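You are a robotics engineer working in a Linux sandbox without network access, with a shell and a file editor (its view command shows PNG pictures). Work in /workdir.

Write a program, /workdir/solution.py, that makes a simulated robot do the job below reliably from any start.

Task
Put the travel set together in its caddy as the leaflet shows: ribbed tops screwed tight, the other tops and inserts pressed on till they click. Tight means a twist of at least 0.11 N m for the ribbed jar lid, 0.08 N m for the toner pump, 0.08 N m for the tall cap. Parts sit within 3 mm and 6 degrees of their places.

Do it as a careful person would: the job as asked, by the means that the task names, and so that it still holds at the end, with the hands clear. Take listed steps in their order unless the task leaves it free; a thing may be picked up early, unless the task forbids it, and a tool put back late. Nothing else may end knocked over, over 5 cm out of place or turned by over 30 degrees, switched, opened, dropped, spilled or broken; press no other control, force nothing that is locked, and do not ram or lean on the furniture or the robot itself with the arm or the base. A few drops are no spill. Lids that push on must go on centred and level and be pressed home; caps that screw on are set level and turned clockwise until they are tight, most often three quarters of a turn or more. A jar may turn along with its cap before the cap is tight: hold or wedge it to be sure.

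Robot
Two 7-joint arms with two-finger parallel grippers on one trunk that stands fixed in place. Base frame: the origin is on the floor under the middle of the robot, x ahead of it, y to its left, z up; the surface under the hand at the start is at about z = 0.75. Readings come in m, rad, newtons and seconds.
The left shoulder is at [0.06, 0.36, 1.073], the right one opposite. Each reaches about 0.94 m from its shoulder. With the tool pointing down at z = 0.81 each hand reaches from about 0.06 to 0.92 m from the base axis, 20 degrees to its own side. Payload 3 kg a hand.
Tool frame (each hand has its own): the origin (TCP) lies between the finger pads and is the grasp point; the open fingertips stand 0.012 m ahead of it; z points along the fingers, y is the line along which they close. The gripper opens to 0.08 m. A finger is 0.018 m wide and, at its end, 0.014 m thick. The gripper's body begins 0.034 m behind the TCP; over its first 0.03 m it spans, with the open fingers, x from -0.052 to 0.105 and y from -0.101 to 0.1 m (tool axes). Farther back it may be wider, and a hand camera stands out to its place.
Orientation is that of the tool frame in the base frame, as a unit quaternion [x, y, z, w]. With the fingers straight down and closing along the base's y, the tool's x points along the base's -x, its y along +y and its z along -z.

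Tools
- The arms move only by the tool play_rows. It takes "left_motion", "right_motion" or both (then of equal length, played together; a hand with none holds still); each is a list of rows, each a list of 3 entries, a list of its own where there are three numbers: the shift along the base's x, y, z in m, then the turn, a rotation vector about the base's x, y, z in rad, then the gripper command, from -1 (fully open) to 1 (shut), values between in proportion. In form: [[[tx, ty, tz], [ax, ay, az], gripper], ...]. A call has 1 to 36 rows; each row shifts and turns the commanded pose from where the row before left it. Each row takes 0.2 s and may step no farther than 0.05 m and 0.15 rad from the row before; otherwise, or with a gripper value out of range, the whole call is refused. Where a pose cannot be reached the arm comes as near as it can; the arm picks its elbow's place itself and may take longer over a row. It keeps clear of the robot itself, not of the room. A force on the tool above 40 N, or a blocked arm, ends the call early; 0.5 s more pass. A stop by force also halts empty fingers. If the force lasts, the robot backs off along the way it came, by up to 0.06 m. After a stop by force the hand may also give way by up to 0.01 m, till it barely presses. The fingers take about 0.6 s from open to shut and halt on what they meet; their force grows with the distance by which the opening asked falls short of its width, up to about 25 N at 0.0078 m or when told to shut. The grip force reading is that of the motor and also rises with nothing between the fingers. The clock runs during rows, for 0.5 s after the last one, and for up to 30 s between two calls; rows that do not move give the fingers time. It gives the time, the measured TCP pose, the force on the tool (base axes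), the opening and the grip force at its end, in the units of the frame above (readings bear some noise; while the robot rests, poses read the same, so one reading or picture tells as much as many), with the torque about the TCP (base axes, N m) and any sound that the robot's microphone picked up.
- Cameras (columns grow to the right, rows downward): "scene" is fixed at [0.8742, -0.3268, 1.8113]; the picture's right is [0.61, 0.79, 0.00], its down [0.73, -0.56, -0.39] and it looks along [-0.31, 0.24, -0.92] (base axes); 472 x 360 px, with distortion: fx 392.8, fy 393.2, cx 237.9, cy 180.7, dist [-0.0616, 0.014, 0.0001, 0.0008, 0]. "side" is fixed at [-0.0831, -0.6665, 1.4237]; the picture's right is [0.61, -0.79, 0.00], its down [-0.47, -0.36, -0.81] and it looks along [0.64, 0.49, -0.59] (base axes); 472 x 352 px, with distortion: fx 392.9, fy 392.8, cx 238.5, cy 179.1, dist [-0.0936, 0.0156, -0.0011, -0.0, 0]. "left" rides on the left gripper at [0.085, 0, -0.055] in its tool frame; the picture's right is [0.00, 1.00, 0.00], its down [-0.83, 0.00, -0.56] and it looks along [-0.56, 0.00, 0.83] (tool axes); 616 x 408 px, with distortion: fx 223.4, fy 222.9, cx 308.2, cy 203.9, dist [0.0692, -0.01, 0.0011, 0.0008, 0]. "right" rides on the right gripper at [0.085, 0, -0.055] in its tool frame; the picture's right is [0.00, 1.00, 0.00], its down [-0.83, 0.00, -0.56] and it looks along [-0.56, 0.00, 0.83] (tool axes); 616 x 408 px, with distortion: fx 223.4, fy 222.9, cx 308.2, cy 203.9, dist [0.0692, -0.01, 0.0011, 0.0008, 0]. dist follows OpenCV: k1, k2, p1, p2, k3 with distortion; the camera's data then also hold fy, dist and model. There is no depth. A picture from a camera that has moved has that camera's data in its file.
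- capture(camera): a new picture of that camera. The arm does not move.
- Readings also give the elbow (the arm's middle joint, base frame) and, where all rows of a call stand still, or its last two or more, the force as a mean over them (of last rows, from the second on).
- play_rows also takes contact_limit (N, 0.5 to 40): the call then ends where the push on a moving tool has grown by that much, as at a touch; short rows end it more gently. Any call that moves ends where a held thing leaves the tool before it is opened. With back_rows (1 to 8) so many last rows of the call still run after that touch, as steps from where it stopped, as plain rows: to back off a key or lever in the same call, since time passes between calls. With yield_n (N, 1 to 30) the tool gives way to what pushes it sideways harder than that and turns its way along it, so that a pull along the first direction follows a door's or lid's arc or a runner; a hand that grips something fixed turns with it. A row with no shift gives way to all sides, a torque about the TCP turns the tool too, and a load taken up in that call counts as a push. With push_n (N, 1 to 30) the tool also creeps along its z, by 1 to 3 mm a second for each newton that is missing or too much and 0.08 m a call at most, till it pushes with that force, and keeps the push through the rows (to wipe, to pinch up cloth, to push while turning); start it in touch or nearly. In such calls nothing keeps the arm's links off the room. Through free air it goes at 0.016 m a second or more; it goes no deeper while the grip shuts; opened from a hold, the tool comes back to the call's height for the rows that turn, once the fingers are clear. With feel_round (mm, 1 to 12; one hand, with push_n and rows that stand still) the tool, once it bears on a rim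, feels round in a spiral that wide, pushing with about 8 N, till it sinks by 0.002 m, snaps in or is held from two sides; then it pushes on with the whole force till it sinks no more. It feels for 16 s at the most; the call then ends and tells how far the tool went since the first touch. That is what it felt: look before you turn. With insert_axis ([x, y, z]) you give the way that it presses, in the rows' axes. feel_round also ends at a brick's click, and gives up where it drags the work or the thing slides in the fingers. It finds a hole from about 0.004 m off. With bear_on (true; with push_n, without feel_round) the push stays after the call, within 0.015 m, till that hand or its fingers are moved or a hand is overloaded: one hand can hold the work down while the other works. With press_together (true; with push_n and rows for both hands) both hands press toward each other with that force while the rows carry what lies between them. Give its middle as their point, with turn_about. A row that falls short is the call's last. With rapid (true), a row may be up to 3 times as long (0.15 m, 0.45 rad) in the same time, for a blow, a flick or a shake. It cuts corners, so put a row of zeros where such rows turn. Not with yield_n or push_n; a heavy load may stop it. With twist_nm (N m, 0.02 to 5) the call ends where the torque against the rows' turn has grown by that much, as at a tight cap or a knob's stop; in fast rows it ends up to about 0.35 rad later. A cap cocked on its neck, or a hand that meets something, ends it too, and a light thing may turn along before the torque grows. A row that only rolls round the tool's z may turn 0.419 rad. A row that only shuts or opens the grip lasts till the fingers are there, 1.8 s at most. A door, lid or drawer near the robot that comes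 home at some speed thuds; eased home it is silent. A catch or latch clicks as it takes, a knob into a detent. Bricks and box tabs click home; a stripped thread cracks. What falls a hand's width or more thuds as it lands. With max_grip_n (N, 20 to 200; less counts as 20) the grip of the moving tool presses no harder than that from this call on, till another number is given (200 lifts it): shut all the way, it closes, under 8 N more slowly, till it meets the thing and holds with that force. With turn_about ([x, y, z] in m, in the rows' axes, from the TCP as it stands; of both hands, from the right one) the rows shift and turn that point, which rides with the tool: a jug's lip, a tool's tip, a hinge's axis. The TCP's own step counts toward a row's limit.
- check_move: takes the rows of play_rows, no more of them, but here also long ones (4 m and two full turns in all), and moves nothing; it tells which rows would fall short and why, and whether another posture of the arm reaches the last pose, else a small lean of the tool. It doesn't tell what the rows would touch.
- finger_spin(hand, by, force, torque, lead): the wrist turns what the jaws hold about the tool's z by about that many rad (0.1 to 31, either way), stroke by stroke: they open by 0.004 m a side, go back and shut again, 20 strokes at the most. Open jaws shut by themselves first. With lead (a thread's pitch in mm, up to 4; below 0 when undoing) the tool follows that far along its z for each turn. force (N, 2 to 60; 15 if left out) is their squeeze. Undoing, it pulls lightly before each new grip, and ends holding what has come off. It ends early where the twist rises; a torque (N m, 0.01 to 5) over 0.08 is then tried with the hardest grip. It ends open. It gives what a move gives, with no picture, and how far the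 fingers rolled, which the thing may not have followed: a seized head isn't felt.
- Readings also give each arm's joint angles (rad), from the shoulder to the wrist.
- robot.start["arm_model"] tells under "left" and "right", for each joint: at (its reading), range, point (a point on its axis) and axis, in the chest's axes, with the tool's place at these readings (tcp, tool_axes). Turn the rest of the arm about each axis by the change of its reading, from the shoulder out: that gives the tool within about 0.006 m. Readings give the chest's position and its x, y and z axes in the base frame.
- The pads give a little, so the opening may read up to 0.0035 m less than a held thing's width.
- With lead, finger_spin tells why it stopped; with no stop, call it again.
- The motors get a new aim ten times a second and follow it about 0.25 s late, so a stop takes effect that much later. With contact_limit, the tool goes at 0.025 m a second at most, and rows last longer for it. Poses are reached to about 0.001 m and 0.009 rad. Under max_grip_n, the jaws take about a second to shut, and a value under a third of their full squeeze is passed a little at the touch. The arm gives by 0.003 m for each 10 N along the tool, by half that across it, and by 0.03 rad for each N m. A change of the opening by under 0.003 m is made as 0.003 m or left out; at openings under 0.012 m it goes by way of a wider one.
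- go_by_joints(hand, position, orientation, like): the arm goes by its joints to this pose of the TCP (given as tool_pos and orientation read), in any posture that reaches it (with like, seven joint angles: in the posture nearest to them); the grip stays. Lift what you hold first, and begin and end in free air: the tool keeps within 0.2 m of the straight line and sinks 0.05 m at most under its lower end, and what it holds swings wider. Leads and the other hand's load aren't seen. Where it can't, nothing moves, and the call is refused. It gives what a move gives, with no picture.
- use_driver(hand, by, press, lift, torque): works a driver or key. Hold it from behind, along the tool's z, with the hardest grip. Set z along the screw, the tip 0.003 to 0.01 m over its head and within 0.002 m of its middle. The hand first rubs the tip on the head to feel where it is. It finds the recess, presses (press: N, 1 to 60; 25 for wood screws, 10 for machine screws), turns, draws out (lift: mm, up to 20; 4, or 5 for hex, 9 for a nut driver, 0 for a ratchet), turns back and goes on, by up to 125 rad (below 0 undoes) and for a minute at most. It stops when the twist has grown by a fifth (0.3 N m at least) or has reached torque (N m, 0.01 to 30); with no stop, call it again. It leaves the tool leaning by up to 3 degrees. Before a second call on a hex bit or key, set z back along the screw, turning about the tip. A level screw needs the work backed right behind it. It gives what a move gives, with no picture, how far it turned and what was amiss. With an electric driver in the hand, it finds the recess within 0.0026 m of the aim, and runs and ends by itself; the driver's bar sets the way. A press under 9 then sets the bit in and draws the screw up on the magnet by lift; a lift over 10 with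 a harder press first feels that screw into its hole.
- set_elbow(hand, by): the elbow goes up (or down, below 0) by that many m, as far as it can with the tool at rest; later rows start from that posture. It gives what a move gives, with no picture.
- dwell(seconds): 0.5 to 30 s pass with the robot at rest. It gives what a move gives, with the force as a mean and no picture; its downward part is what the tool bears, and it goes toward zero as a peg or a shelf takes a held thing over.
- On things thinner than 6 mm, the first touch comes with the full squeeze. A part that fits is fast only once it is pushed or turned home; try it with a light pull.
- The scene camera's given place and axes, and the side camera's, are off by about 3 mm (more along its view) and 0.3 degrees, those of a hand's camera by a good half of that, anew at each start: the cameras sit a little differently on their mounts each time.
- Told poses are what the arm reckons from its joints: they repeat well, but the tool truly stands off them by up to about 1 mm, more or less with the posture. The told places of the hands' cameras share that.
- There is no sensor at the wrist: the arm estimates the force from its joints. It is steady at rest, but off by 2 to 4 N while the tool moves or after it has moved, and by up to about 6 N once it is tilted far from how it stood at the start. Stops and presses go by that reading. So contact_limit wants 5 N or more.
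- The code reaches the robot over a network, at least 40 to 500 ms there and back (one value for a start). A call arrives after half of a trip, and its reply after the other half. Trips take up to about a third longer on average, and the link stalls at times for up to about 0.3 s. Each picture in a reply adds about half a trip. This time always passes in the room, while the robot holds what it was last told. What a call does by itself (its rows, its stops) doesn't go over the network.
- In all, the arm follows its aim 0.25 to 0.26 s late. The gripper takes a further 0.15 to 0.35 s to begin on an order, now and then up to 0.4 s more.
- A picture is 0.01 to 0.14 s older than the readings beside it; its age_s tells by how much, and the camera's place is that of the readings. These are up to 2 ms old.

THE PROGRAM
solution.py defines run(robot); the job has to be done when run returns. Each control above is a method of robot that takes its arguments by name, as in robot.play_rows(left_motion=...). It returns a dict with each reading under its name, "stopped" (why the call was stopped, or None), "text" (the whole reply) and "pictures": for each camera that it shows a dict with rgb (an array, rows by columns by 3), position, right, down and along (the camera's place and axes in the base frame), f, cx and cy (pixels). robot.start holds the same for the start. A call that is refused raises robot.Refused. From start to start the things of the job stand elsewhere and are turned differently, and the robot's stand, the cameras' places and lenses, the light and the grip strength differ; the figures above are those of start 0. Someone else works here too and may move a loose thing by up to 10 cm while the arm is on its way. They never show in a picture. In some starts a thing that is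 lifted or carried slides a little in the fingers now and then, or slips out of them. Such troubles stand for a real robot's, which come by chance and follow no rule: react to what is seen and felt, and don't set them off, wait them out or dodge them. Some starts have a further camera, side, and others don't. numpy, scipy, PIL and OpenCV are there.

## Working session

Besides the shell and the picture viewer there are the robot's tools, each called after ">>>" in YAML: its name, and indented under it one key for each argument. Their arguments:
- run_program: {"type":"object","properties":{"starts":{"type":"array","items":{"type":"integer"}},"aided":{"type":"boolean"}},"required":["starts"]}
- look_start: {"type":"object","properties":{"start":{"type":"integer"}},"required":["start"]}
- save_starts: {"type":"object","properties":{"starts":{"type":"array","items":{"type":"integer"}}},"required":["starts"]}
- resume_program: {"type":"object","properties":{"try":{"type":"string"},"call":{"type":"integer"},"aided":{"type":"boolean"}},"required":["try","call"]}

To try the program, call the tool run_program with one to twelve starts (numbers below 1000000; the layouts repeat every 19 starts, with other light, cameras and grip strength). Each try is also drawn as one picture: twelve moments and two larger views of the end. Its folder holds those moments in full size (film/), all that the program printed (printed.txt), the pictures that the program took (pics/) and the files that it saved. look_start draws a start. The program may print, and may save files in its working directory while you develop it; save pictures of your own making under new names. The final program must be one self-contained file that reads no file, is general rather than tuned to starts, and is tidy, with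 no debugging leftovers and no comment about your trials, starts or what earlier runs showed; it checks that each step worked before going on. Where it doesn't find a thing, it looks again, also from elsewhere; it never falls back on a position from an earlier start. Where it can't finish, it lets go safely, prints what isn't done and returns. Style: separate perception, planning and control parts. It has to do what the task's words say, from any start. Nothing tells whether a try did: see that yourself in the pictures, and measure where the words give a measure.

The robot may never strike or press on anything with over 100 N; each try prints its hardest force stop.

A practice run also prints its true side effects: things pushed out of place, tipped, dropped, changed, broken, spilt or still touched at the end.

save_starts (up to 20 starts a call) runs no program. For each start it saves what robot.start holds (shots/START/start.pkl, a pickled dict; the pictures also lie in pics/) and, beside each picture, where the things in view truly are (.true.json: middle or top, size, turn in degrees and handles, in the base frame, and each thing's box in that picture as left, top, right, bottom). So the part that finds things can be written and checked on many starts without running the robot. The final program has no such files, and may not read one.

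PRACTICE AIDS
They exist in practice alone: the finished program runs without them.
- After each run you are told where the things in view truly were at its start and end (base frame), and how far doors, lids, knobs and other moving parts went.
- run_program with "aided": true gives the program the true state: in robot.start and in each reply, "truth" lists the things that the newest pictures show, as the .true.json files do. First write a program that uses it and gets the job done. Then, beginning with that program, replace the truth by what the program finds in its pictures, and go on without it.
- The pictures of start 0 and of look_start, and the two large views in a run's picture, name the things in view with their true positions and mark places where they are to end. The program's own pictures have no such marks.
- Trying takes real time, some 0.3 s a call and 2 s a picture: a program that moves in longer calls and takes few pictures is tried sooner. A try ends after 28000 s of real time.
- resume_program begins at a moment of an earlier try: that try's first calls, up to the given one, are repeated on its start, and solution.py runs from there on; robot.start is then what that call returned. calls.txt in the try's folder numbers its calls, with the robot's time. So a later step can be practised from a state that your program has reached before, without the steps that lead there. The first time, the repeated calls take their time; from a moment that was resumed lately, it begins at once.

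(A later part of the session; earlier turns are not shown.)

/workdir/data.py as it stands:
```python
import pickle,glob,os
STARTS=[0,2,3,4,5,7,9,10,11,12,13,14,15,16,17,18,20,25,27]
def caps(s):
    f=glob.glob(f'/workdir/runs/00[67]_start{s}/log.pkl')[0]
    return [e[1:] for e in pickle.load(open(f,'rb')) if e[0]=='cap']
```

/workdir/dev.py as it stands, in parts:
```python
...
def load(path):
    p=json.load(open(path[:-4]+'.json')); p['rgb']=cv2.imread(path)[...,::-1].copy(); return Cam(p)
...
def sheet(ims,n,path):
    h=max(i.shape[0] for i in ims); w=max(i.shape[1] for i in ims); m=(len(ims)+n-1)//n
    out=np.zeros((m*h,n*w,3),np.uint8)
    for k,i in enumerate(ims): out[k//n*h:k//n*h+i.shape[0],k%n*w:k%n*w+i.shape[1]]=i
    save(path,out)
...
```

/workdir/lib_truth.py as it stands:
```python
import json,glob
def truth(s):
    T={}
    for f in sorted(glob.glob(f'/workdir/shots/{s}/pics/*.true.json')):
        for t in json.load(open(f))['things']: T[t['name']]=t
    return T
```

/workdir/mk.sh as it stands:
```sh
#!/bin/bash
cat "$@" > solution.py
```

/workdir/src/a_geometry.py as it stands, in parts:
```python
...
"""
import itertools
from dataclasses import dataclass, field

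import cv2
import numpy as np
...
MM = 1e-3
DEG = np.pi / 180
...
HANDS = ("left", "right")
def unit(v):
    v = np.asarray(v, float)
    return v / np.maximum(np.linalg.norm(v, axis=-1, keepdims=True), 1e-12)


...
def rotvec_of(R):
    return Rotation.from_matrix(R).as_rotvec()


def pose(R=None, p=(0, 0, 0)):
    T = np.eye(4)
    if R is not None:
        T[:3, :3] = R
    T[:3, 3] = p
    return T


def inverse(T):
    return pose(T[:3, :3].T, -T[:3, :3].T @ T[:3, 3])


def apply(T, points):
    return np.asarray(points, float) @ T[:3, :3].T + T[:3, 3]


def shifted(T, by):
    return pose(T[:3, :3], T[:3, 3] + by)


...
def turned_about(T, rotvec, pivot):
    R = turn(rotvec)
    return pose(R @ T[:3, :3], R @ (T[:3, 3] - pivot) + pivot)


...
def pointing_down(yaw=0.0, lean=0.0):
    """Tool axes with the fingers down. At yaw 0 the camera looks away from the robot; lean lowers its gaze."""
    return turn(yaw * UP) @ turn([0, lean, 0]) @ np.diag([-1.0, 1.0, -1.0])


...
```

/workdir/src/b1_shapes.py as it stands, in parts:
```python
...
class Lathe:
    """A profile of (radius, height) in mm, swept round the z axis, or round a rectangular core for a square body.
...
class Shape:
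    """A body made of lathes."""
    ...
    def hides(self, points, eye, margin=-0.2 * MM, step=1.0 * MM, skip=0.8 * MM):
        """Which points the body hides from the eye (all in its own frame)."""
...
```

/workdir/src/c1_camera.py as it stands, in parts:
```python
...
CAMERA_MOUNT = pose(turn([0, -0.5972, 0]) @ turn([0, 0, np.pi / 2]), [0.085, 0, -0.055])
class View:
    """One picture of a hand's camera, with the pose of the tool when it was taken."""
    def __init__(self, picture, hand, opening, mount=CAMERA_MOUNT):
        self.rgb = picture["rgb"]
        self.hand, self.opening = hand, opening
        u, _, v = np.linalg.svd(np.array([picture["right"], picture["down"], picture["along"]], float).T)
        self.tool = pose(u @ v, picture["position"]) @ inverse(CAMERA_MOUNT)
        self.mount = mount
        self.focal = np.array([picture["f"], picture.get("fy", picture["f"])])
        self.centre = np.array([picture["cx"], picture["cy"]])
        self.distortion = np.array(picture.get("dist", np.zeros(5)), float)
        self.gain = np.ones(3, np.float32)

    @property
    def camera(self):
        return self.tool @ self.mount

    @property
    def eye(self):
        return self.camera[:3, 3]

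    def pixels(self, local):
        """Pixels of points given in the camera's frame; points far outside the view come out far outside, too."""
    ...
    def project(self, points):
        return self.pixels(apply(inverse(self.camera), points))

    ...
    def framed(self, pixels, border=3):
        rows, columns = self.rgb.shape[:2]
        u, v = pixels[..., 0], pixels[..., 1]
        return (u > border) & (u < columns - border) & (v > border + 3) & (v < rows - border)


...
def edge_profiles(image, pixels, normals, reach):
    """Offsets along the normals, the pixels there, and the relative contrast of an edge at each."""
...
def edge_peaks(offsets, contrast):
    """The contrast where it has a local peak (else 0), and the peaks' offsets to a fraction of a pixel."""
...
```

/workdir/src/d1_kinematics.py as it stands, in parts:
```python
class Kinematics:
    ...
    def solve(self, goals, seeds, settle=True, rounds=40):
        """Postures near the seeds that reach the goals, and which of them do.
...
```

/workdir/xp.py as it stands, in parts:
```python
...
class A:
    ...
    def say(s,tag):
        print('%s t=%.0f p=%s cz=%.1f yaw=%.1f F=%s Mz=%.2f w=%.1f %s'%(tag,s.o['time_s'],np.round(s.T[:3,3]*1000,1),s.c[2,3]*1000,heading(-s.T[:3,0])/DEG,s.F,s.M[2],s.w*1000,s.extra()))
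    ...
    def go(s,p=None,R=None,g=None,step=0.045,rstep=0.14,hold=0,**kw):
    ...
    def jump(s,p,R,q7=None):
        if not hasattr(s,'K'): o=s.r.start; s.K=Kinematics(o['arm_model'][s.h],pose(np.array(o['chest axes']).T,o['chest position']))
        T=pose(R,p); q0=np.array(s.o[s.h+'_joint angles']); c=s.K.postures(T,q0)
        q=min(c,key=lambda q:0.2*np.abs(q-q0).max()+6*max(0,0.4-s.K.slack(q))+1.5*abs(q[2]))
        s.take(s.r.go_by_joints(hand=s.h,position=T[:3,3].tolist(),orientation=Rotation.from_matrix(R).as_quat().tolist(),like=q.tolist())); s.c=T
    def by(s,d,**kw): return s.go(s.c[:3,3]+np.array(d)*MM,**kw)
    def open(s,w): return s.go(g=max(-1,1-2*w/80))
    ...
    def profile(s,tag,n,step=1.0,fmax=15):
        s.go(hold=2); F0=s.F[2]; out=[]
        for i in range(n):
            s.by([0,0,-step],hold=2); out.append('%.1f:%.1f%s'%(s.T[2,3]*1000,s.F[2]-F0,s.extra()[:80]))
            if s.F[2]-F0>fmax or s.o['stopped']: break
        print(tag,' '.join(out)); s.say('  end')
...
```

View /workdir/tmp/a.png

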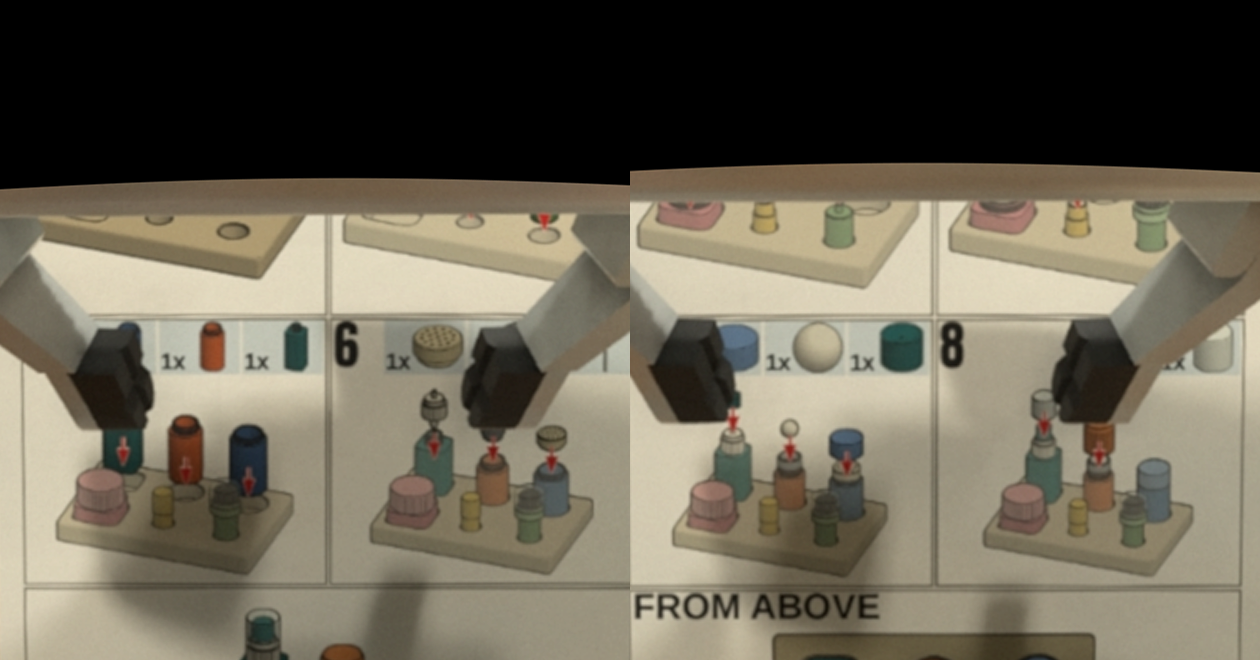

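```bash
cd /workdir; python3 -c "
from lib_truth import *
print([truth(s)['roller ball']['tilt'] for s in range(19)])"; awk '$2>900 && $2<912' runs/020_start0/calls.txt | tr '\n' ';'; cat > e9.py <<'E'
def run(robot):
    R=A(robot,'right'); log=[]
    def tr(*n,cam='right'):
        t={x['name']:x for x in robot.capture(camera=cam)['truth']}
        return ' '.join('%s %s %s'%(a,t[a]['centre'],t[a]['tilt']) for a in n if a in t)
    R.g=1; print(tr('roller ball')); R.by([0,0,200]); Q=pointing_down(60*DEG,-25*DEG); off=Q.T@[0,0,-0.006]
    Q=pointing_down(0*DEG,-25*DEG); p=np.array([0.6155,-0.168,0.848])-Q@off; R.go(p+[0,0,0.1],Q); R.go(p,step=0.02); R.profile('ball',10,1.0,3); R.open(32); R.by([0,0,60]); print(tr('roller ball','ball holder'))
    R.c=R.T.copy(); P=[0.616,-0.168]; R.go([*P,0.9],pointing_down(90*DEG),g=1); R.go([*P,0.860],step=0.02); R.profile('ball',24,1.0,30); R.go([*P,0.93],g=-1);  print(tr('roller ball','ball holder'))
E
./mk.sh src/a_geometry.py src/d1_kinematics.py xp.py e9.py
```

```text
[0, 0, 0, 0, 0, 0, 0, 0, 0, 0, 0, 0, 0, 0, 0, 0, 0, 0, 0]
557 902.4 s go_by_joints;558 904.5 s play_rows;559 906.5 s play_rows;560 907.6 s play_rows;561 909.5 s play_rows;562 911.6 s go_by_joints;
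```

>>> resume_program:
  try: "runs/020_start0"
  call: 560
  aided: true

```text
start 0: the program ran to its end; ended at 973 s after 42 calls; force stops 0; side effects: none; picture: runs/024_start0/film.png
truly, at the start (base frame, m): travel caddy middle [0.58, -0.167, 0.762], turned -92.0 degrees; square jar middle [0.566, -0.008, 0.776], turned -147.0 degrees; cream refill middle [0.573, 0.151, 0.779], turned 156.0 degrees; toner bottle middle [0.656, -0.01, 0.798], turned 145.0 degrees; lip balm middle [0.586, 0.09, 0.781], turned -67.0 degrees; roller bottle middle [0.461, 0.131, 0.788], turned -28.0 degrees; roller ball middle [0.608, -0.314, 0.766], turned -21.0 degrees; talc shaker middle [0.531, -0.339, 0.789], turned 40.0 degrees; brush handle middle [0.602, -0.412, 0.783], turned 142.0 degrees; ribbed jar lid middle [0.436, 0.009, 0.767], turned -159.0 degrees; toner pump middle [0.505, 0.216, 0.769], turned 147.0 degrees; pump button middle [0.439, 0.189, 0.763], turned 26.0 degrees; narrow cover middle [0.701, 0.3, 0.762], turned -89.0 degrees; balm cap middle [0.549, 0.272, 0.76], turned 1.0 degrees; ball holder middle [0.474, 0.074, 0.766], turned 3.0 degrees; tall cap middle [0.457, -0.315, 0.772], turned -173.0 degrees
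truly, at the end (base frame, m): travel caddy middle [0.581, -0.167, 0.762], turned -93.0 degrees; square jar middle [0.549, -0.097, 0.776], turned 175.0 degrees; toner bottle middle [0.618, -0.1, 0.798], turned 173.0 degrees; lip balm middle [0.547, -0.165, 0.781], turned -68.0 degrees; roller bottle middle [0.615, -0.168, 0.788], turned -117.0 degrees; roller ball middle [0.616, -0.168, 0.833], turned -80.0 degrees; talc shaker middle [0.611, -0.236, 0.789], turned 40.0 degrees; brush handle middle [0.544, -0.232, 0.783], turned 142.0 degrees; ribbed jar lid middle [0.549, -0.097, 0.802], turned 77.0 degrees; toner pump middle [0.618, -0.1, 0.815], turned -52.0 degrees; pump button middle [0.618, -0.1, 0.857], turned -82.0 degrees; narrow cover middle [0.618, -0.1, 0.857], turned -179.0 degrees; balm cap middle [0.55, 0.272, 0.761], turned -1.0 degrees; ball holder middle [0.615, -0.168, 0.823], turned 4.0 degrees; tall cap middle [0.457, -0.314, 0.772], turned -173.0 degrees; talc cap middle [0.611, -0.236, 0.826], turned -34.0 degrees
roller ball [0.608, -0.315, 0.767] 16
ball 852.6:-0.1 851.6:-0.1 850.6:0.7 849.5:0.9 848.6:0.8 847.8:0.6 847.5:3.2
  end t=927 p=[ 615.2 -167.8  847.5] cz=847.0 yaw=0.4 F=[-1.3  1.1  2.2] Mz=-0.03 w=18.6 
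roller ball [0.616, -0.169, 0.833] 18 ball holder [0.615, -0.168, 0.823] 0
ball 859.6:-0.2 858.8:-0.2 857.8:-0.3 856.7:0.0 855.8:-0.2 854.9:0.1 854.8:2.4 854.7:4.5 854.6:6.8 854.6:8.4 854.5:10.4 854.4:12.4 854.4:14.9 854.4:16.6 854.3:18.3 854.3:18.3 854.2:22.3 854.2:22.0 854.2:26.3 854.2:26.2 854.1:28.4 854.2:30.5
  end t=970 p=[ 619.  -166.6  854.2] cz=838.0 yaw=90.0 F=[-6.4 -2.6 31.1] Mz=0.01 w=0.0 
roller ball [0.616, -0.168, 0.833] 18 ball holder [0.615, -0.168, 0.823] 0
```

```bash
cd /workdir; cat > e9.py <<'E'
def run(robot):
    R=A(robot,'right'); log=[]
    def tr(*n,cam='right'):
        t={x['name']:x for x in robot.capture(camera=cam)['truth']}
        return ' '.join('%s %s %s'%(a,t[a]['centre'],t[a]['tilt']) for a in n if a in t)
    B=np.array([0.608,-0.314,0.774]); R.open(32); R.jump(B+[0,0,0.15],pointing_down(135*DEG)); print(tr('roller ball')); R.go(B+[0,0,0.06]); R.go(B,contact_limit=8); R.go(g=1); R.go(); R.say('ball'); R.by([0,0,150]);  print(tr('roller ball'))
    p=np.array([0.6155,-0.168,0.852]); R.go(p+[0,0,0.07],pointing_down(90*DEG)); R.go(p,step=0.02); R.profile('ball',10,1.0,3); R.open(32); R.by([0,0,60]); print(tr('roller ball','ball holder'))
    R.c=R.T.copy(); P=[0.616,-0.168]; R.go([*P,0.9],pointing_down(90*DEG),g=1); R.go([*P,0.860],step=0.02); R.profile('ball',24,1.0,30); R.go([*P,0.93],g=-1);  print(tr('roller ball','ball holder'))
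E
./mk.sh src/a_geometry.py src/d1_kinematics.py xp.py e9.py
```

```text
(no output)
```

>>> resume_program:
  try: "runs/020_start0"
  call: 555
  aided: true

```text
start 0: the program ran to its end; ended at 979 s after 52 calls; force stops 0; side effects: none; picture: runs/025_start0/film.png
truly, at the start (base frame, m): travel caddy middle [0.58, -0.167, 0.762], turned -92.0 degrees; square jar middle [0.566, -0.008, 0.776], turned -147.0 degrees; cream refill middle [0.573, 0.151, 0.779], turned 156.0 degrees; toner bottle middle [0.656, -0.01, 0.798], turned 145.0 degrees; lip balm middle [0.586, 0.09, 0.781], turned -67.0 degrees; roller bottle middle [0.461, 0.131, 0.788], turned -28.0 degrees; roller ball middle [0.608, -0.314, 0.766], turned -21.0 degrees; talc shaker middle [0.531, -0.339, 0.789], turned 40.0 degrees; brush handle middle [0.602, -0.412, 0.783], turned 142.0 degrees; ribbed jar lid middle [0.436, 0.009, 0.767], turned -159.0 degrees; toner pump middle [0.505, 0.216, 0.769], turned 147.0 degrees; pump button middle [0.439, 0.189, 0.763], turned 26.0 degrees; narrow cover middle [0.701, 0.3, 0.762], turned -89.0 degrees; balm cap middle [0.549, 0.272, 0.76], turned 1.0 degrees; ball holder middle [0.474, 0.074, 0.766], turned 3.0 degrees; tall cap middle [0.457, -0.315, 0.772], turned -173.0 degrees
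truly, at the end (base frame, m): travel caddy middle [0.581, -0.167, 0.762], turned -93.0 degrees; square jar middle [0.549, -0.097, 0.776], turned 175.0 degrees; toner bottle middle [0.618, -0.1, 0.798], turned 173.0 degrees; lip balm middle [0.547, -0.165, 0.781], turned -68.0 degrees; roller bottle middle [0.616, -0.168, 0.788], turned -118.0 degrees; roller ball middle [0.616, -0.168, 0.833], turned -64.0 degrees; talc shaker middle [0.611, -0.236, 0.789], turned 40.0 degrees; brush handle middle [0.543, -0.232, 0.783], turned 142.0 degrees; ribbed jar lid middle [0.549, -0.097, 0.802], turned 77.0 degrees; toner pump middle [0.618, -0.1, 0.815], turned -52.0 degrees; pump button middle [0.618, -0.1, 0.857], turned -82.0 degrees; narrow cover middle [0.618, -0.1, 0.857], turned -179.0 degrees; balm cap middle [0.55, 0.272, 0.761], turned -1.0 degrees; ball holder middle [0.616, -0.168, 0.823], turned 4.0 degrees; tall cap middle [0.457, -0.314, 0.772], turned -173.0 degrees; talc cap middle [0.611, -0.236, 0.826], turned -34.0 degrees
roller ball [0.608, -0.314, 0.766] 1
ball t=911 p=[ 608.1 -314.1  774.3] cz=774.0 yaw=135.0 F=[-2.3 -0.5  0.7] Mz=-0.01 w=18.6 
roller ball [0.607, -0.314, 0.917] 6
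ball 851.8:-0.1 850.6:-0.2 849.6:0.4 848.5:0.7 847.7:0.9 846.3:0.5 845.2:0.4 845.0:2.5 845.0:5.2
  end t=933 p=[ 615.9 -168.6  845. ] cz=843.0 yaw=89.9 F=[-3.   0.8  4.7] Mz=0.00 w=18.6 
roller ball [0.615, -0.169, 0.833] 34 ball holder [0.615, -0.168, 0.823] 0
ball 859.1:-0.5 858.0:-0.7 856.9:-0.7 856.2:-1.1 855.2:-1.1 854.8:0.5 854.7:3.4 854.7:5.1 854.7:5.2 854.4:9.0 854.4:9.1 854.4:10.9 854.3:12.7 854.3:14.3 854.2:16.4 854.3:18.5 854.2:20.5 854.2:22.5 854.0:24.9 853.9:26.3 853.9:28.1 853.9:29.8 853.8:31.9
  end t=976 p=[ 619.4 -166.4  853.8] cz=837.0 yaw=89.8 F=[-4.9 -0.9 32.6] Mz=-0.03 w=0.0 
roller ball [0.616, -0.168, 0.833] 31 ball holder [0.616, -0.168, 0.823] 0
```

```bash
cd /workdir
cat > lib.py <<'E'
import sys,glob,json,pickle,time
def use(*names):
    g=sys._getframe(1).f_globals
    for n in names:
        f=glob.glob(f'/workdir/src/{n}*.py')[0]; exec(compile(open(f).read(),f,'exec'),g)
import numpy as np, cv2
np.set_printoptions(linewidth=200,suppress=True,precision=2)
from data import *
from lib_truth import truth
from dev import save,sheet
def loadpic(path):
    p=json.load(open(path[:-4]+'.json')); p['rgb']=cv2.imread(path)[...,::-1].copy(); return p
E
python3 - <<'E'
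from lib import *
use('a_','b1','c1')
acc=[]
for s in STARTS:
    for h in HANDS:
        V=[View(p,h,o[h+'_width']) for hh,tag,o,p in caps(s) if hh==h and o[h+'_width']>0.07]
        v=V[0]; X,Y=np.meshgrid(np.linspace(-0.95,0.95,1330),np.linspace(0.15,0.92,540))
        uv=v.pixels(np.stack([X,Y,X*0+1],-1)).astype(np.float32)
        m=np.mean([np.log(w.rgb.astype(np.float32)+8) for w in V],0)
        acc.append(cv2.remap(m,uv[...,0],uv[...,1],cv2.INTER_CUBIC))
f=lambda a: np.clip((a-np.percentile(a,0.5))/(np.percentile(a,99.5)-np.percentile(a,0.5))*255,0,255).astype(np.uint8)
sheet([f(acc[2]),f(np.mean(acc,0))],1,'tmp/a.png')
E
```

```text
(no output)
```

View /workdir/tmp/a.png

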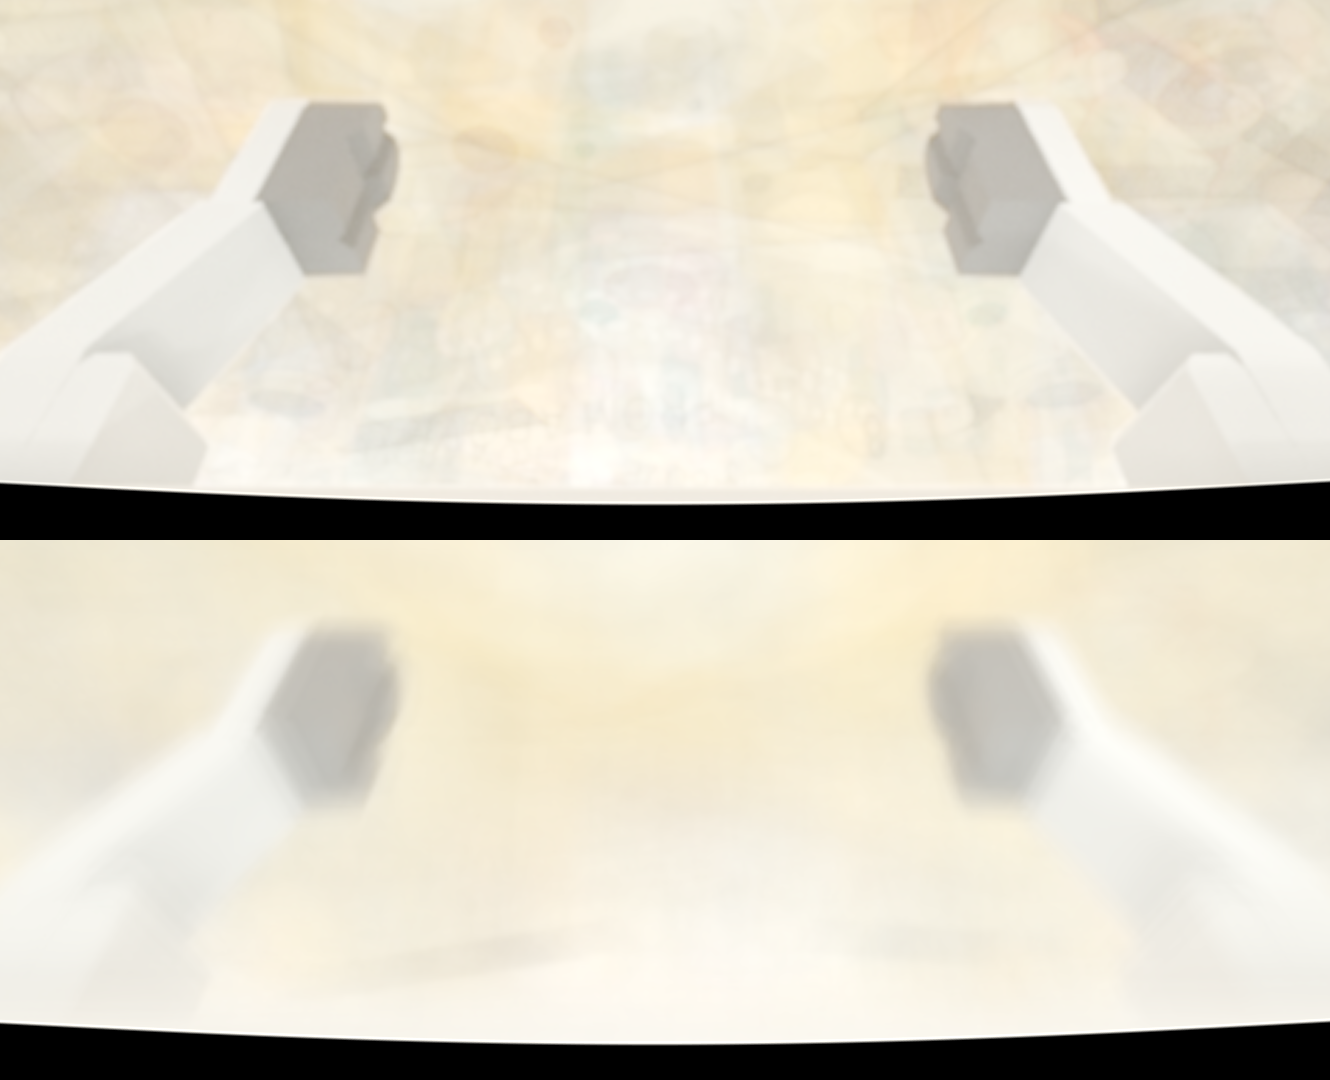

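```bash
cd /workdir; cat > src/b2_parts.py <<'E'


def round_part(*profile):
    return Shape(Lathe(profile))


def cap_profile(radius, height, bore, depth, bevel=0.8, dome=0.0):
    """A cap that is open below, with a bevelled and perhaps domed top."""
    return [(0, depth), (bore, depth), (bore, 0), (radius, 0), (radius, height - dome - bevel),
            (radius - bevel, height - dome), (0.5 * radius, height - 0.25 * dome), (0, height)]


def neck(foot, top, radius, bore, floor):
    return Lathe([(0, foot), (radius, foot), (radius, top), (bore, top), (bore, floor), (0, floor)])


def square_body(half, corner, height, shoulder):
    return Lathe([(0, 0), (corner, 0), (corner, height - shoulder), (corner - shoulder, height), (0, height)],
                 core=(half - corner, half - corner))


WELL_FLOOR = 6 * MM
WELLS = {"toner bottle": (-68, 34, 9.0, 9.75), "roller bottle": (0, 34, 18.3, 0), "talc shaker": (68, 34, 19.75, 0),
         "square jar": (-68, -34, 11.5, 13.3), "lip balm": (0, -34, 10.75, 0), "brush handle": (68, -34, 12.75, 0)}

SHAPES = {
    "caddy": Shape(Lathe([(0, 0), (4, 0), (4, 24), (0, 24)], core=(101, 64)),
                   *(Lathe([(r + 3, 24), (r, 24), (r, 6)], (c, c), (x, y), hollow=True) for x, y, r, c in WELLS.values()),
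                   spacing=4 * MM),
    "brush handle": round_part((0, 0), (12, 0), (12, 46), (10, 48), (2.7, 48), (2.7, 54), (0, 54)),
    "lip balm": round_part((0, 0), (10, 0), (10, 32), (7.5, 32), (7.5, 45.5), (6.2, 45.5), (6.2, 50), (0, 50)),
    "square jar": Shape(square_body(24, 11, 30, 1), neck(30, 41, 19.5, 17.5, 30.5)),
    "brush head": round_part((0, 6), (3, 6), (3, 0), (15.7, 0), (15.7, 9), (13.6, 9), (13.6, 13.5), (12, 13.5), (12, 25), (0, 25)),
    "cream refill": round_part((0, 0), (16.5, 0), (16.5, 47), (0, 47)),
    "wide cover": round_part(*cap_profile(16, 23, 14.6, 21.5)),
    "balm cap": round_part(*cap_profile(10.5, 23, 8.5, 21)),
    "jar lid": round_part(*cap_profile(24, 23, 21, 20, 1, 2)),
    "talc shaker": round_part((0, 0), (19, 0), (19, 56), (17, 58), (15, 58), (15, 66), (13.3, 66), (13.3, 30), (0, 30)),
    "roller bottle": round_part((0, 0), (17.5, 0), (17.5, 52), (15, 55), (13, 55), (13, 65), (11, 65), (11, 30), (0, 30)),
    "toner bottle": Shape(square_body(18, 8, 72, 3), neck(72, 84, 9.5, 7.3, 72.5)),
    "sifter": round_part((0, 0), (12.8, 0), (12.8, 6), (15.5, 6), (15.5, 16), (0, 16)),
    "ball holder": round_part((0, 0), (10.3, 0), (10.3, 7.5), (13, 7.5), (13, 20.5), (10.3, 20.5), (10.3, 10), (0, 10)),
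    "toner pump": round_part((0, 0), (2, 0), (2, 42), (4.7, 47), (4.7, 66), (11, 66), (11, 57), (13.5, 57), (13.5, 74),
                             (11, 74), (11, 79), (2.5, 79), (2.5, 89), (0, 89)),
    "talc cap": round_part(*cap_profile(18.6, 23, 16.3, 20, 1, 1.5)),
    "roller ball": round_part(*((10 * np.sin(a), 10 - 10 * np.cos(a)) for a in np.linspace(0, np.pi, 15))),
    "pump button": round_part((0, 9), (2.7, 9), (2.7, 0), (8.75, 0), (8.75, 14), (0, 14)),
    "tall cap": round_part(*cap_profile(17.5, 37, 15, 33, 1, 2)),
    "narrow cover": round_part(*cap_profile(13.3, 25, 12.1, 23.8)),
}
E
cat > src/b3_gripper.py <<'E'


def gripper_boxes(opening):
    """Lower and upper corners of boxes that make up a gripper, in its tool frame; the two fingertips come first."""
    half = opening / MM / 2
    finger = [(-9, half, -7, 9, half + 14, 12), (-10, half + 7, -20, 10, half + 22, -7), (-11, half + 3, -34, 11, half + 27, -20)]
    boxes = [box for x0, y0, z0, x1, y1, z1 in finger for box in ((x0, y0, z0, x1, y1, z1), (x0, -y1, z0, x1, -y0, z1))]
    boxes += [(-21, -101, -105, 21, 101, -34), (-32, -32, -107, 32, 32, -60), (-52, -17, -80, -21, 17, -43),
              (75, -16, -82, 110, 16, -48), (30, -16, -100, 100, 16, -72)]
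    return np.array(boxes, float).reshape(-1, 2, 3) * MM
E
cat > src/c2_fit.py <<'E'


@dataclass
class Fit:
    """A fitted pose, the share of the expected edges that were found there, and the number of edge points in view."""

    pose: np.ndarray
    support: float = 0.0
    points: int = 0
    spread: np.ndarray = None


def behind_fingers(view, points, margin=1.5 * MM):
    """Which points the view's own gripper hides."""
    to_tool = inverse(view.tool)
    eye, local = view.mount[:3, 3], apply(to_tool, points)
    boxes = gripper_boxes(view.opening)[:7] + margin * np.array([-1, 1])[:, None]
    with np.errstate(divide="ignore", invalid="ignore"):
        crossings = (boxes[None] - eye) / (local - eye)[:, None, None]
    enter, leave = crossings.min(2).max(2), crossings.max(2).min(2)
    return ((enter < leave) & (leave > 0) & (enter < 1)).any(1)


def in_sight(view, points, others=(), margin=1.0 * MM):
    """Which points are in the picture and hidden neither by the gripper nor by the other (shape, pose) pairs."""
    seen = view.framed(view.project(points)) & ~behind_fingers(view, points)
    if seen.any():
        middle = points[seen].mean(0)
        size, way = np.linalg.norm(points[seen] - middle, axis=1).max(), view.eye - middle
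        for shape, T in others:
            offset = apply(T, shape.middle) - middle
            if np.linalg.norm(offset - np.clip(offset @ way / (way @ way), 0, 1) * way) < size + shape.reach:
                back = inverse(T)
                seen[seen] = ~shape.hides(apply(back, points[seen]), apply(back, view.eye), margin, skip=2 * margin + MM)
    return seen


def visible_edges(shape, T, view, others):
    places, tangents, _, outline = shape.edges(apply(inverse(T), view.eye))
    seen = in_sight(view, apply(T, places), others) if others is not None else slice(None)
    return places[seen], tangents[seen], outline[seen]


def match_edges(view, points, tangents, reach):
    """For points on edges of a model: how far off the picture's edge is, its contrast, and how the distance changes
    as the points move (pixels per m), with the length in pixels that each point stands for."""
    pixels = view.project(points)
    slopes = (view.project(points[:, None] + 1e-4 * np.eye(3)) - pixels[:, None]) / 1e-4
    along = np.einsum("ni,nij->nj", tangents, slopes)
    across = unit(along)[:, ::-1] * [1, -1]
    offsets, _, contrast = edge_profiles(view.image, pixels, across, reach)
    peaks, at = edge_peaks(offsets, contrast)
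    best = (np.minimum(peaks, 0.25) * np.exp(-(at / reach) ** 2)).argmax(1)[:, None]
    gap, contrast = np.take_along_axis(at, best, 1)[:, 0], np.take_along_axis(peaks, best, 1)[:, 0]
    return gap, contrast, np.einsum("nij,nj->ni", slopes, across), np.linalg.norm(along, axis=1)


def stiffness(shift, tilt, axes=np.eye(3)):
    """How firmly a fit is tied to its prior pose, given the expected errors along and about the axes."""
    frame = np.kron(np.eye(2), axes)
    return frame @ np.diag(1 / np.r_[np.ones(3) * shift, np.ones(3) * tilt] ** 2) @ frame.T


def fit_pose(shape, prior, views, tie, others=(), reaches=(6, 4, 3, 2, 2), start=None, pivot=None):
    """Moves a shape until its edges lie on those in the pictures. The tie holds its pivot (its foot) near the prior."""
    T = prior if start is None else start
    pivot = np.zeros(3) if pivot is None else pivot
    for step, reach in enumerate(reaches):
        if step % 3 == 0:
            edges = [(view, *visible_edges(shape, T, view, others)[:2]) for view in views]
            edges = [edge for edge in edges if len(edge[1]) > 5]
            if not edges:
                return Fit(T)
        centre, rows = apply(T, pivot), []
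        for view, places, tangents in edges:
            points = apply(T, places)
            gap, contrast, slope, length = match_edges(view, points, tangents @ T[:3, :3].T, reach)
            rows.append(np.c_[gap, contrast, np.minimum(length * shape.spacing / 4, 1), slope, np.cross(points - centre, slope)])
        rows = np.vstack(rows)
        gap, found, share, J = rows[:, 0], np.clip(rows[:, 1] / 0.05 - 0.3, 0, 1), rows[:, 2], rows[:, 3:]
        error = np.r_[apply(prior, pivot) - centre, rotvec_of(prior[:3, :3] @ T[:3, :3].T)]
        move, scale = np.zeros(6), 0.3 * reach
        for _ in range(4):
            weights = share * found / (1 + ((gap - J @ move) / scale) ** 2) ** 2 / (2 * scale) ** 2
            information = (J.T * weights) @ J + tie
            move = np.linalg.solve(information, (J.T * weights) @ gap + tie @ error)
        T = shifted(turned_about(T, move[3:], centre), move[:3])
    close = np.exp(-0.5 * ((gap - J @ move) / 0.8) ** 2)
    return Fit(T, float((share * found * close).sum() / share.sum()), len(gap), np.sqrt(np.diag(np.linalg.inv(information))))


class PadEdges:
    """The straight edges of the two finger pads that the hand's own camera sees, in the tool frame."""

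    spacing = 1.0 * MM
    SIZE = (9.0, -6.0, 12.0, 1.5, 9.5)

    def __init__(self, opening):
        side, rear, tip, inner, outer = self.SIZE
        lines = [((side, inner, tip), (side, outer, tip)), ((side, outer, tip), (side, outer, rear)),
                 ((side, outer, rear), (-side, outer, rear)), ((-side, outer, rear), (-side, inner, rear))]
        places, tangents = [], []
        for (a, b), mirror in itertools.product(np.array(lines) * MM + [0, opening / 2, 0], ([1, 1, 1], [1, -1, 1])):
            places.append(np.linspace(a, b, 12)[2:-2] * mirror)
            tangents.append(np.tile(unit(b - a) * mirror, (8, 1)))
        self.places, self.tangents = np.vstack(places), np.vstack(tangents)

    def edges(self, _eye):
        return self.places, self.tangents, None, np.ones(len(self.places), bool)


def find_mount(views):
    """Where a camera truly sits on its gripper, from pictures with equally open fingers; and how well they fit."""
    view = copy.copy(views[0])
    view.image, view.tool, view.mount = np.mean([v.image for v in views], 0), np.eye(4), CAMERA_MOUNT
    tie, pads = stiffness(3 * MM, [0.002, 0.002, 0.004], CAMERA_MOUNT[:3, :3]), PadEdges(view.opening)
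    fits = [fit_pose(pads, np.eye(4), [view], tie, None, (7, 5, 4, 3, 2, 2, 1.5), pose(None, shift), view.eye)
            for shift in [np.zeros(3), *(3 * MM * CAMERA_MOUNT[:3, :2].T), *(-3 * MM * CAMERA_MOUNT[:3, :2].T)]]
    best = max(fits, key=lambda fit: fit.support)
    return inverse(best.pose) @ CAMERA_MOUNT, best.support
E
sed -i 's/^import itertools/import copy\nimport itertools/' src/a_geometry.py
python3 - <<'E'
s=open('/workdir/src/c1_camera.py').read()
s=s.replace('''        self.rgb = picture["rgb"]
''','''        self.rgb = picture["rgb"]
''').replace('''    @property
    def camera(self):''','''    @cached_property
    def image(self):
        return self.rgb.astype(np.float32)

    @property
    def camera(self):''')
open('/workdir/src/c1_camera.py','w').write(s)
s=open('/workdir/src/a_geometry.py').read()
s=s.replace("from dataclasses import dataclass, field\n","from dataclasses import dataclass, field\nfrom functools import cached_property\n")
open('/workdir/src/a_geometry.py','w').write(s)
E
cat > t_pad.py <<'E'
from lib import *
t=time.time(); use('a_','b1','b2','b3','c1','c2'); print('load',time.time()-t)
from scipy.optimize import minimize
D={}
for s in STARTS:
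    C=caps(s)
    for h in HANDS:
        V=[View(p,h,0.08) for hh,tag,o,p in C if hh==h and o[h+'_width']>0.07 and tag!='calib']
        v=V[0]; v.image=np.mean([w.rgb for w in V],0).astype(np.float32); D[s,h]=v
def resid():
    R=[];Ms=[]
    for k,v in D.items():
        M,sup=find_mount([v]); w=copy.copy(v); w.tool=np.eye(4); w.mount=M; P=PadEdges(0.08)
        gap,c,slope,_=match_edges(w,P.places,P.tangents,3); d=inverse(CAMERA_MOUNT)@M
        Ms.append(np.r_[d[:3,3]*1000,rotvec_of(d[:3,:3])*1000,sup]); R.append((gap,slope,c))
    return R,np.array(Ms)
for it in range(5):
    R,Ms=resid(); base=np.array(PadEdges.SIZE); P0=PadEdges(0.08).places; dP=[]
    for i in (0,1,4):
        z=base.copy(); z[i]+=0.1; PadEdges.SIZE=z; dP.append((PadEdges(0.08).places-P0)/0.1)
    J=np.vstack([np.stack([(sl*d).sum(1) for d in dP],1) for g,sl,c in R]); g=np.concatenate([g for g,_,_ in R]); w=1/(1+(g/1.0)**2)**2
    x=np.linalg.solve((J.T*w)@J,(J.T*w)@g); base[[0,1,4]]+=1.5*x; PadEdges.SIZE=base
    print(base,'mean',Ms.mean(0),'sd',Ms.std(0),'minsup',Ms[:,6].min(),'edge means',np.median(np.array([g for g,_,_ in R]).reshape(-1,8,8),(0,2)))
E
python3 t_pad.py
```

```text
load 0.33339929580688477
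[ 9.05 -5.96 12.    1.5   9.45] mean [ 0.22 -0.81  0.07  0.05  0.   -0.1   0.59] sd [1.18 1.52 1.6  0.08 0.12 0.99 0.04] minsup 0.5145389346347402 edge means [ 0.   -0.   -0.01  0.   -0.79  0.61  0.05  0.  ]
[ 9.09 -5.92 12.    1.5   9.41] mean [ 0.23 -0.82  0.11  0.05  0.   -0.1   0.59] sd [1.18 1.52 1.59 0.08 0.12 1.02 0.05] minsup 0.5173606884884289 edge means [-0.    0.   -0.    0.01 -0.65  0.61  0.04  0.  ]
[ 9.14 -5.88 12.    1.5   9.37] mean [ 0.23 -0.73  0.02  0.05  0.   -0.09  0.6 ] sd [1.18 1.52 1.62 0.08 0.12 1.02 0.05] minsup 0.52215716083994 edge means [ 0.01  0.   -0.    0.01 -0.9   0.65  0.03  0.01]
[ 9.19 -5.84 12.    1.5   9.32] mean [ 0.19 -0.81  0.06  0.05  0.01 -0.05  0.6 ] sd [1.2  1.55 1.48 0.07 0.13 1.06 0.05] minsup 0.535477227883655 edge means [ 0.01 -0.   -0.01  0.   -0.81  0.61  0.01  0.  ]
[ 9.26 -5.78 12.    1.5   9.26] mean [ 0.25 -0.52 -0.15  0.04  0.   -0.07  0.62] sd [1.11 1.56 1.61 0.07 0.13 1.04 0.05] minsup 0.5360119353318863 edge means [ 0.01  0.01 -0.01  0.   -0.9   0.9   0.02  0.01]
```

```bash
cd /workdir; cat >> lib.py <<'E'
def zoom(img,box,k,marks=(),gain=1.0,gamma=1.0):
    x0,y0,x1,y1=box; M=np.array([[k,0,-x0*k+(k-1)/2],[0,k,-y0*k+(k-1)/2]],float)
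    o=cv2.warpAffine(np.clip(255*(np.clip(img*gain,0,255)/255.)**gamma,0,255).astype(np.uint8),M,(int((x1-x0)*k),int((y1-y0)*k)),flags=cv2.INTER_CUBIC)
    for uv,col in marks:
        for u,v in uv@M[:,:2].T+M[:,2]: cv2.circle(o,(int(u*16),int(v*16)),14,col,-1,cv2.LINE_AA,4)
    return o
E
cat > /tmp/t.py <<'E'
exec(open('t_pad.py').read().split('def resid')[0])
ims=[]
for k in list(D)[:6]:
    v=D[k]; M,sup=find_mount([v]); w=copy.copy(v); w.tool=np.eye(4); w.mount=M; P=PadEdges(0.08)
    ims.append(zoom(v.image,(160,250,240,330),5,[(w.project(P.places),(255,0,0))],gain=2,gamma=0.7))
sheet(ims,3,'tmp/a.png')
E
PYTHONPATH=. python3 /tmp/t.py
```

```text
Traceback (most recent call last):
  File "/tmp/t.py", line 1, in <module>
    exec(open('t_pad.py').read().split('def resid')[0])
    ~~~~^^^^^^^^^^^^^^^^^^^^^^^^^^^^^^^^^^^^^^^^^^^^^^^
  File "<string>", line 1, in <module>
  File "/workdir/lib.py", line 6, in <module>
    import numpy as np, cv2
ModuleNotFoundError: No module named 'cv2'
```

View /workdir/tmp/a.png

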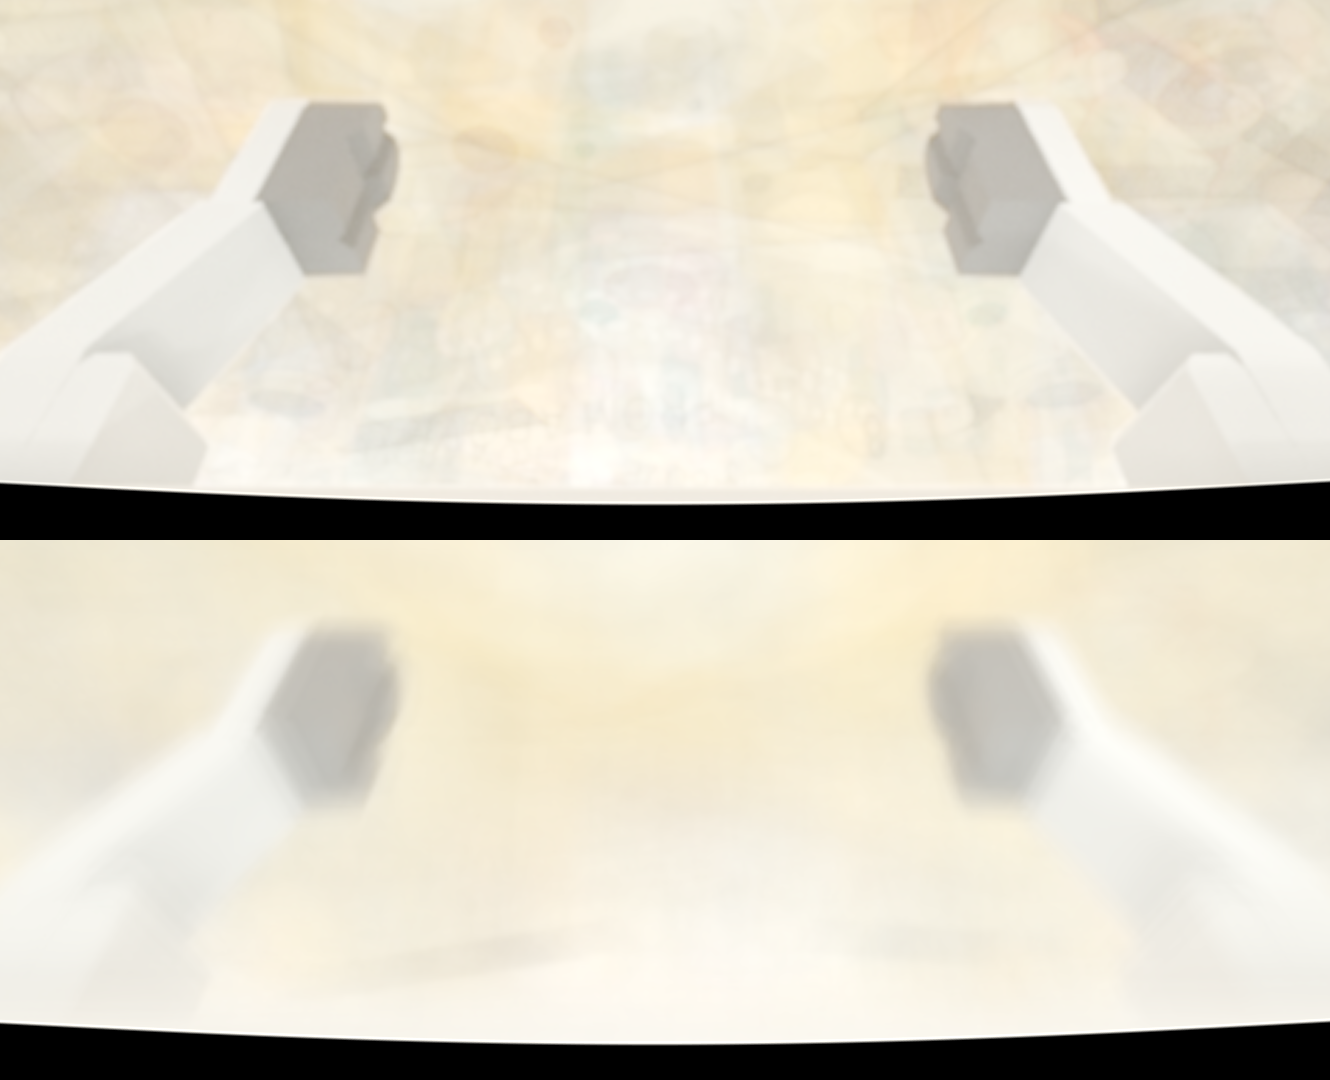

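```bash
cd /workdir; rm tmp/a.png; cp /tmp/t.py t.py; python3 t.py
```

```text
load 0.3419358730316162
```

View /workdir/tmp/a.png

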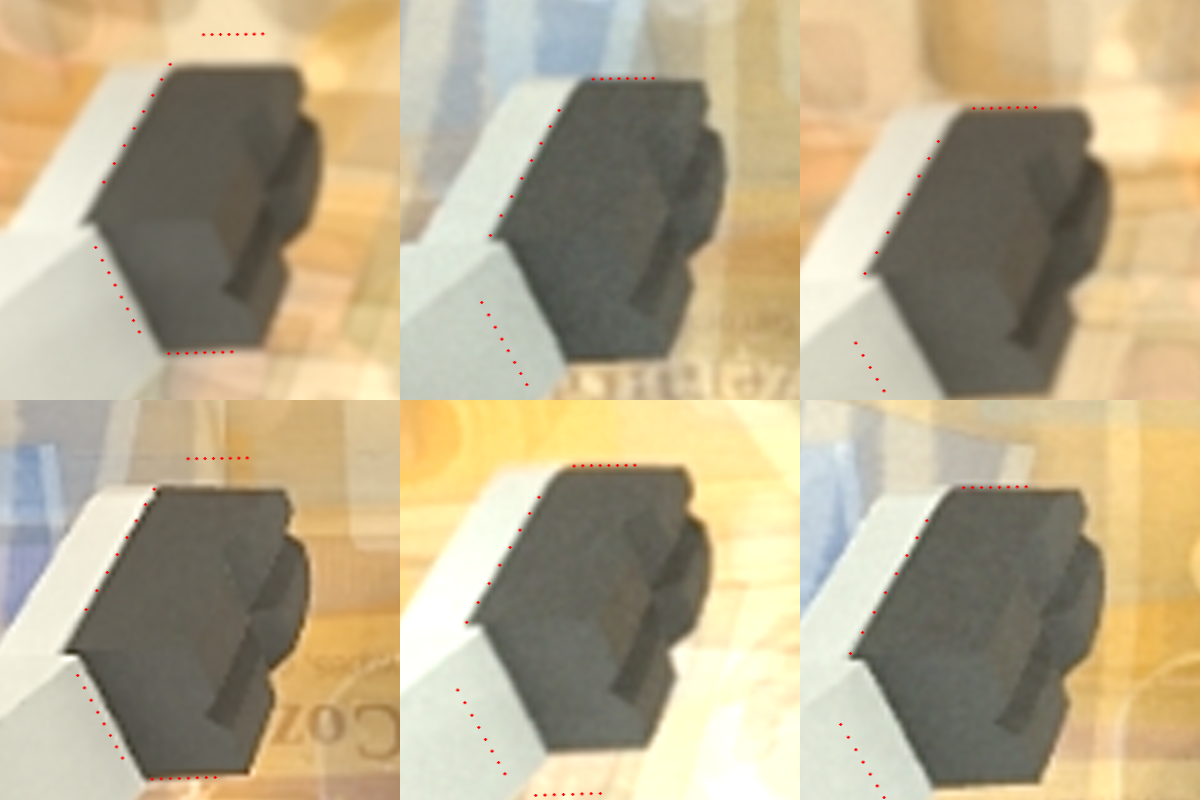

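```bash
cd /workdir; python3 - <<'E'
s=open('/workdir/src/c2_fit.py').read()
s=s.replace("SIZE = (9.0, -6.0, 12.0, 1.5, 9.5)","SIZE = (7.5, -4.0, 10.0, 2.0, 9.5, 9.0)").replace("side, rear, tip, inner, outer =","side, rear, tip, inner, outer, link =").replace("((side, outer, rear), (-side, outer, rear)), ((-side, outer, rear)","((side, link, rear), (-side, link, rear)), ((-side, link, rear)")
open('/workdir/src/c2_fit.py','w').write(s)
s=open('/workdir/t_pad.py').read()
s=s[:s.index('for it in')]+'''
I=[0,1,2,4,5]
for it in range(6):
    R,Ms=resid(); base=np.array(PadEdges.SIZE); P0=PadEdges(0.08).places; dP=[]
    for i in I:
        z=base.copy(); z[i]+=0.1; PadEdges.SIZE=z; dP.append((PadEdges(0.08).places-P0)/0.1)
    A=np.zeros((5,5)); b=np.zeros(5)
    for (g,sl,c),m in zip(R,Ms):
        J=np.stack([(sl*d).sum(1) for d in dP],1); Jm=-sl@CAMERA_MOUNT[:3,:3]*MM; w=1/(1+(g/(3 if it<2 else 0.7))**2)**2/0.3**2/4
        Hm=(Jm.T*w)@Jm+np.eye(3)/1.7**2; B=(J.T*w)@Jm; gm=(Jm.T*w)@g-m[:3]/1.7**2
        A+=(J.T*w)@J-B@np.linalg.solve(Hm,B.T); b+=(J.T*w)@g-B@np.linalg.solve(Hm,gm)
    base[I]+=np.linalg.solve(A,b); PadEdges.SIZE=base
    print(base,'mean',Ms.mean(0),'sd',Ms.std(0),'minsup',Ms[:,6].min().round(2),'edges',np.median(np.array([g for g,_,_ in R]).reshape(-1,8,8),(0,2)))
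print(np.sqrt(np.diag(np.linalg.inv(A))))
'''
open('/workdir/t_pad.py','w').write(s)
E
python3 t_pad.py
```

```text
load 0.33915114402770996
[ 7.55 -3.33 10.7   2.    9.78  9.75] mean [-0.03  0.6   0.19 -0.01 -0.01 -0.18  0.61] sd [1.05 1.14 1.32 0.06 0.06 0.52 0.06] minsup 0.46 edges [ 0.08 -0.09 -0.08  0.08  0.77 -0.69 -0.88  0.2 ]
[ 6.45 -3.76 11.73  2.   10.5   9.34] mean [ 0.11  0.1   0.02  0.   -0.01 -0.16  0.7 ] sd [1.07 1.14 1.44 0.07 0.14 1.26 0.07] minsup 0.42 edges [ 0.04 -0.03 -0.05  0.02  0.05 -0.04 -0.85  0.22]
[ 5.84 -4.04 12.24  2.   10.91  9.08] mean [ 0.11  0.06  0.06  0.   -0.01 -0.14  0.69] sd [1.06 1.16 1.45 0.06 0.13 1.19 0.07] minsup 0.43 edges [-0.01  0.01  0.   -0.03  0.    0.03 -0.81  0.31]
[ 5.48 -4.3  12.43  2.   11.15  8.93] mean [ 0.17 -0.01  0.13  0.01 -0.   -0.15  0.7 ] sd [1.18 1.17 1.52 0.06 0.12 1.18 0.06] minsup 0.47 edges [ 0.01  0.   -0.01 -0.01  0.01  0.03 -0.72  0.35]
[ 5.33 -4.26 12.66  2.   11.3   8.95] mean [ 0.13  0.14  0.06  0.   -0.   -0.15  0.7 ] sd [1.25 1.17 1.56 0.06 0.12 1.16 0.06] minsup 0.49 edges [ 0.02 -0.01 -0.01 -0.02  0.02  0.02 -0.67  0.3 ]
[ 5.23 -4.26 12.75  2.   11.37  8.94] mean [ 0.13  0.05  0.04  0.01 -0.   -0.15  0.69] sd [1.25 1.18 1.56 0.06 0.12 1.16 0.06] minsup 0.49 edges [ 0.02 -0.01 -0.01 -0.02  0.01  0.02 -0.68  0.44]
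[0.38 0.38 0.48 0.29 0.26]
```

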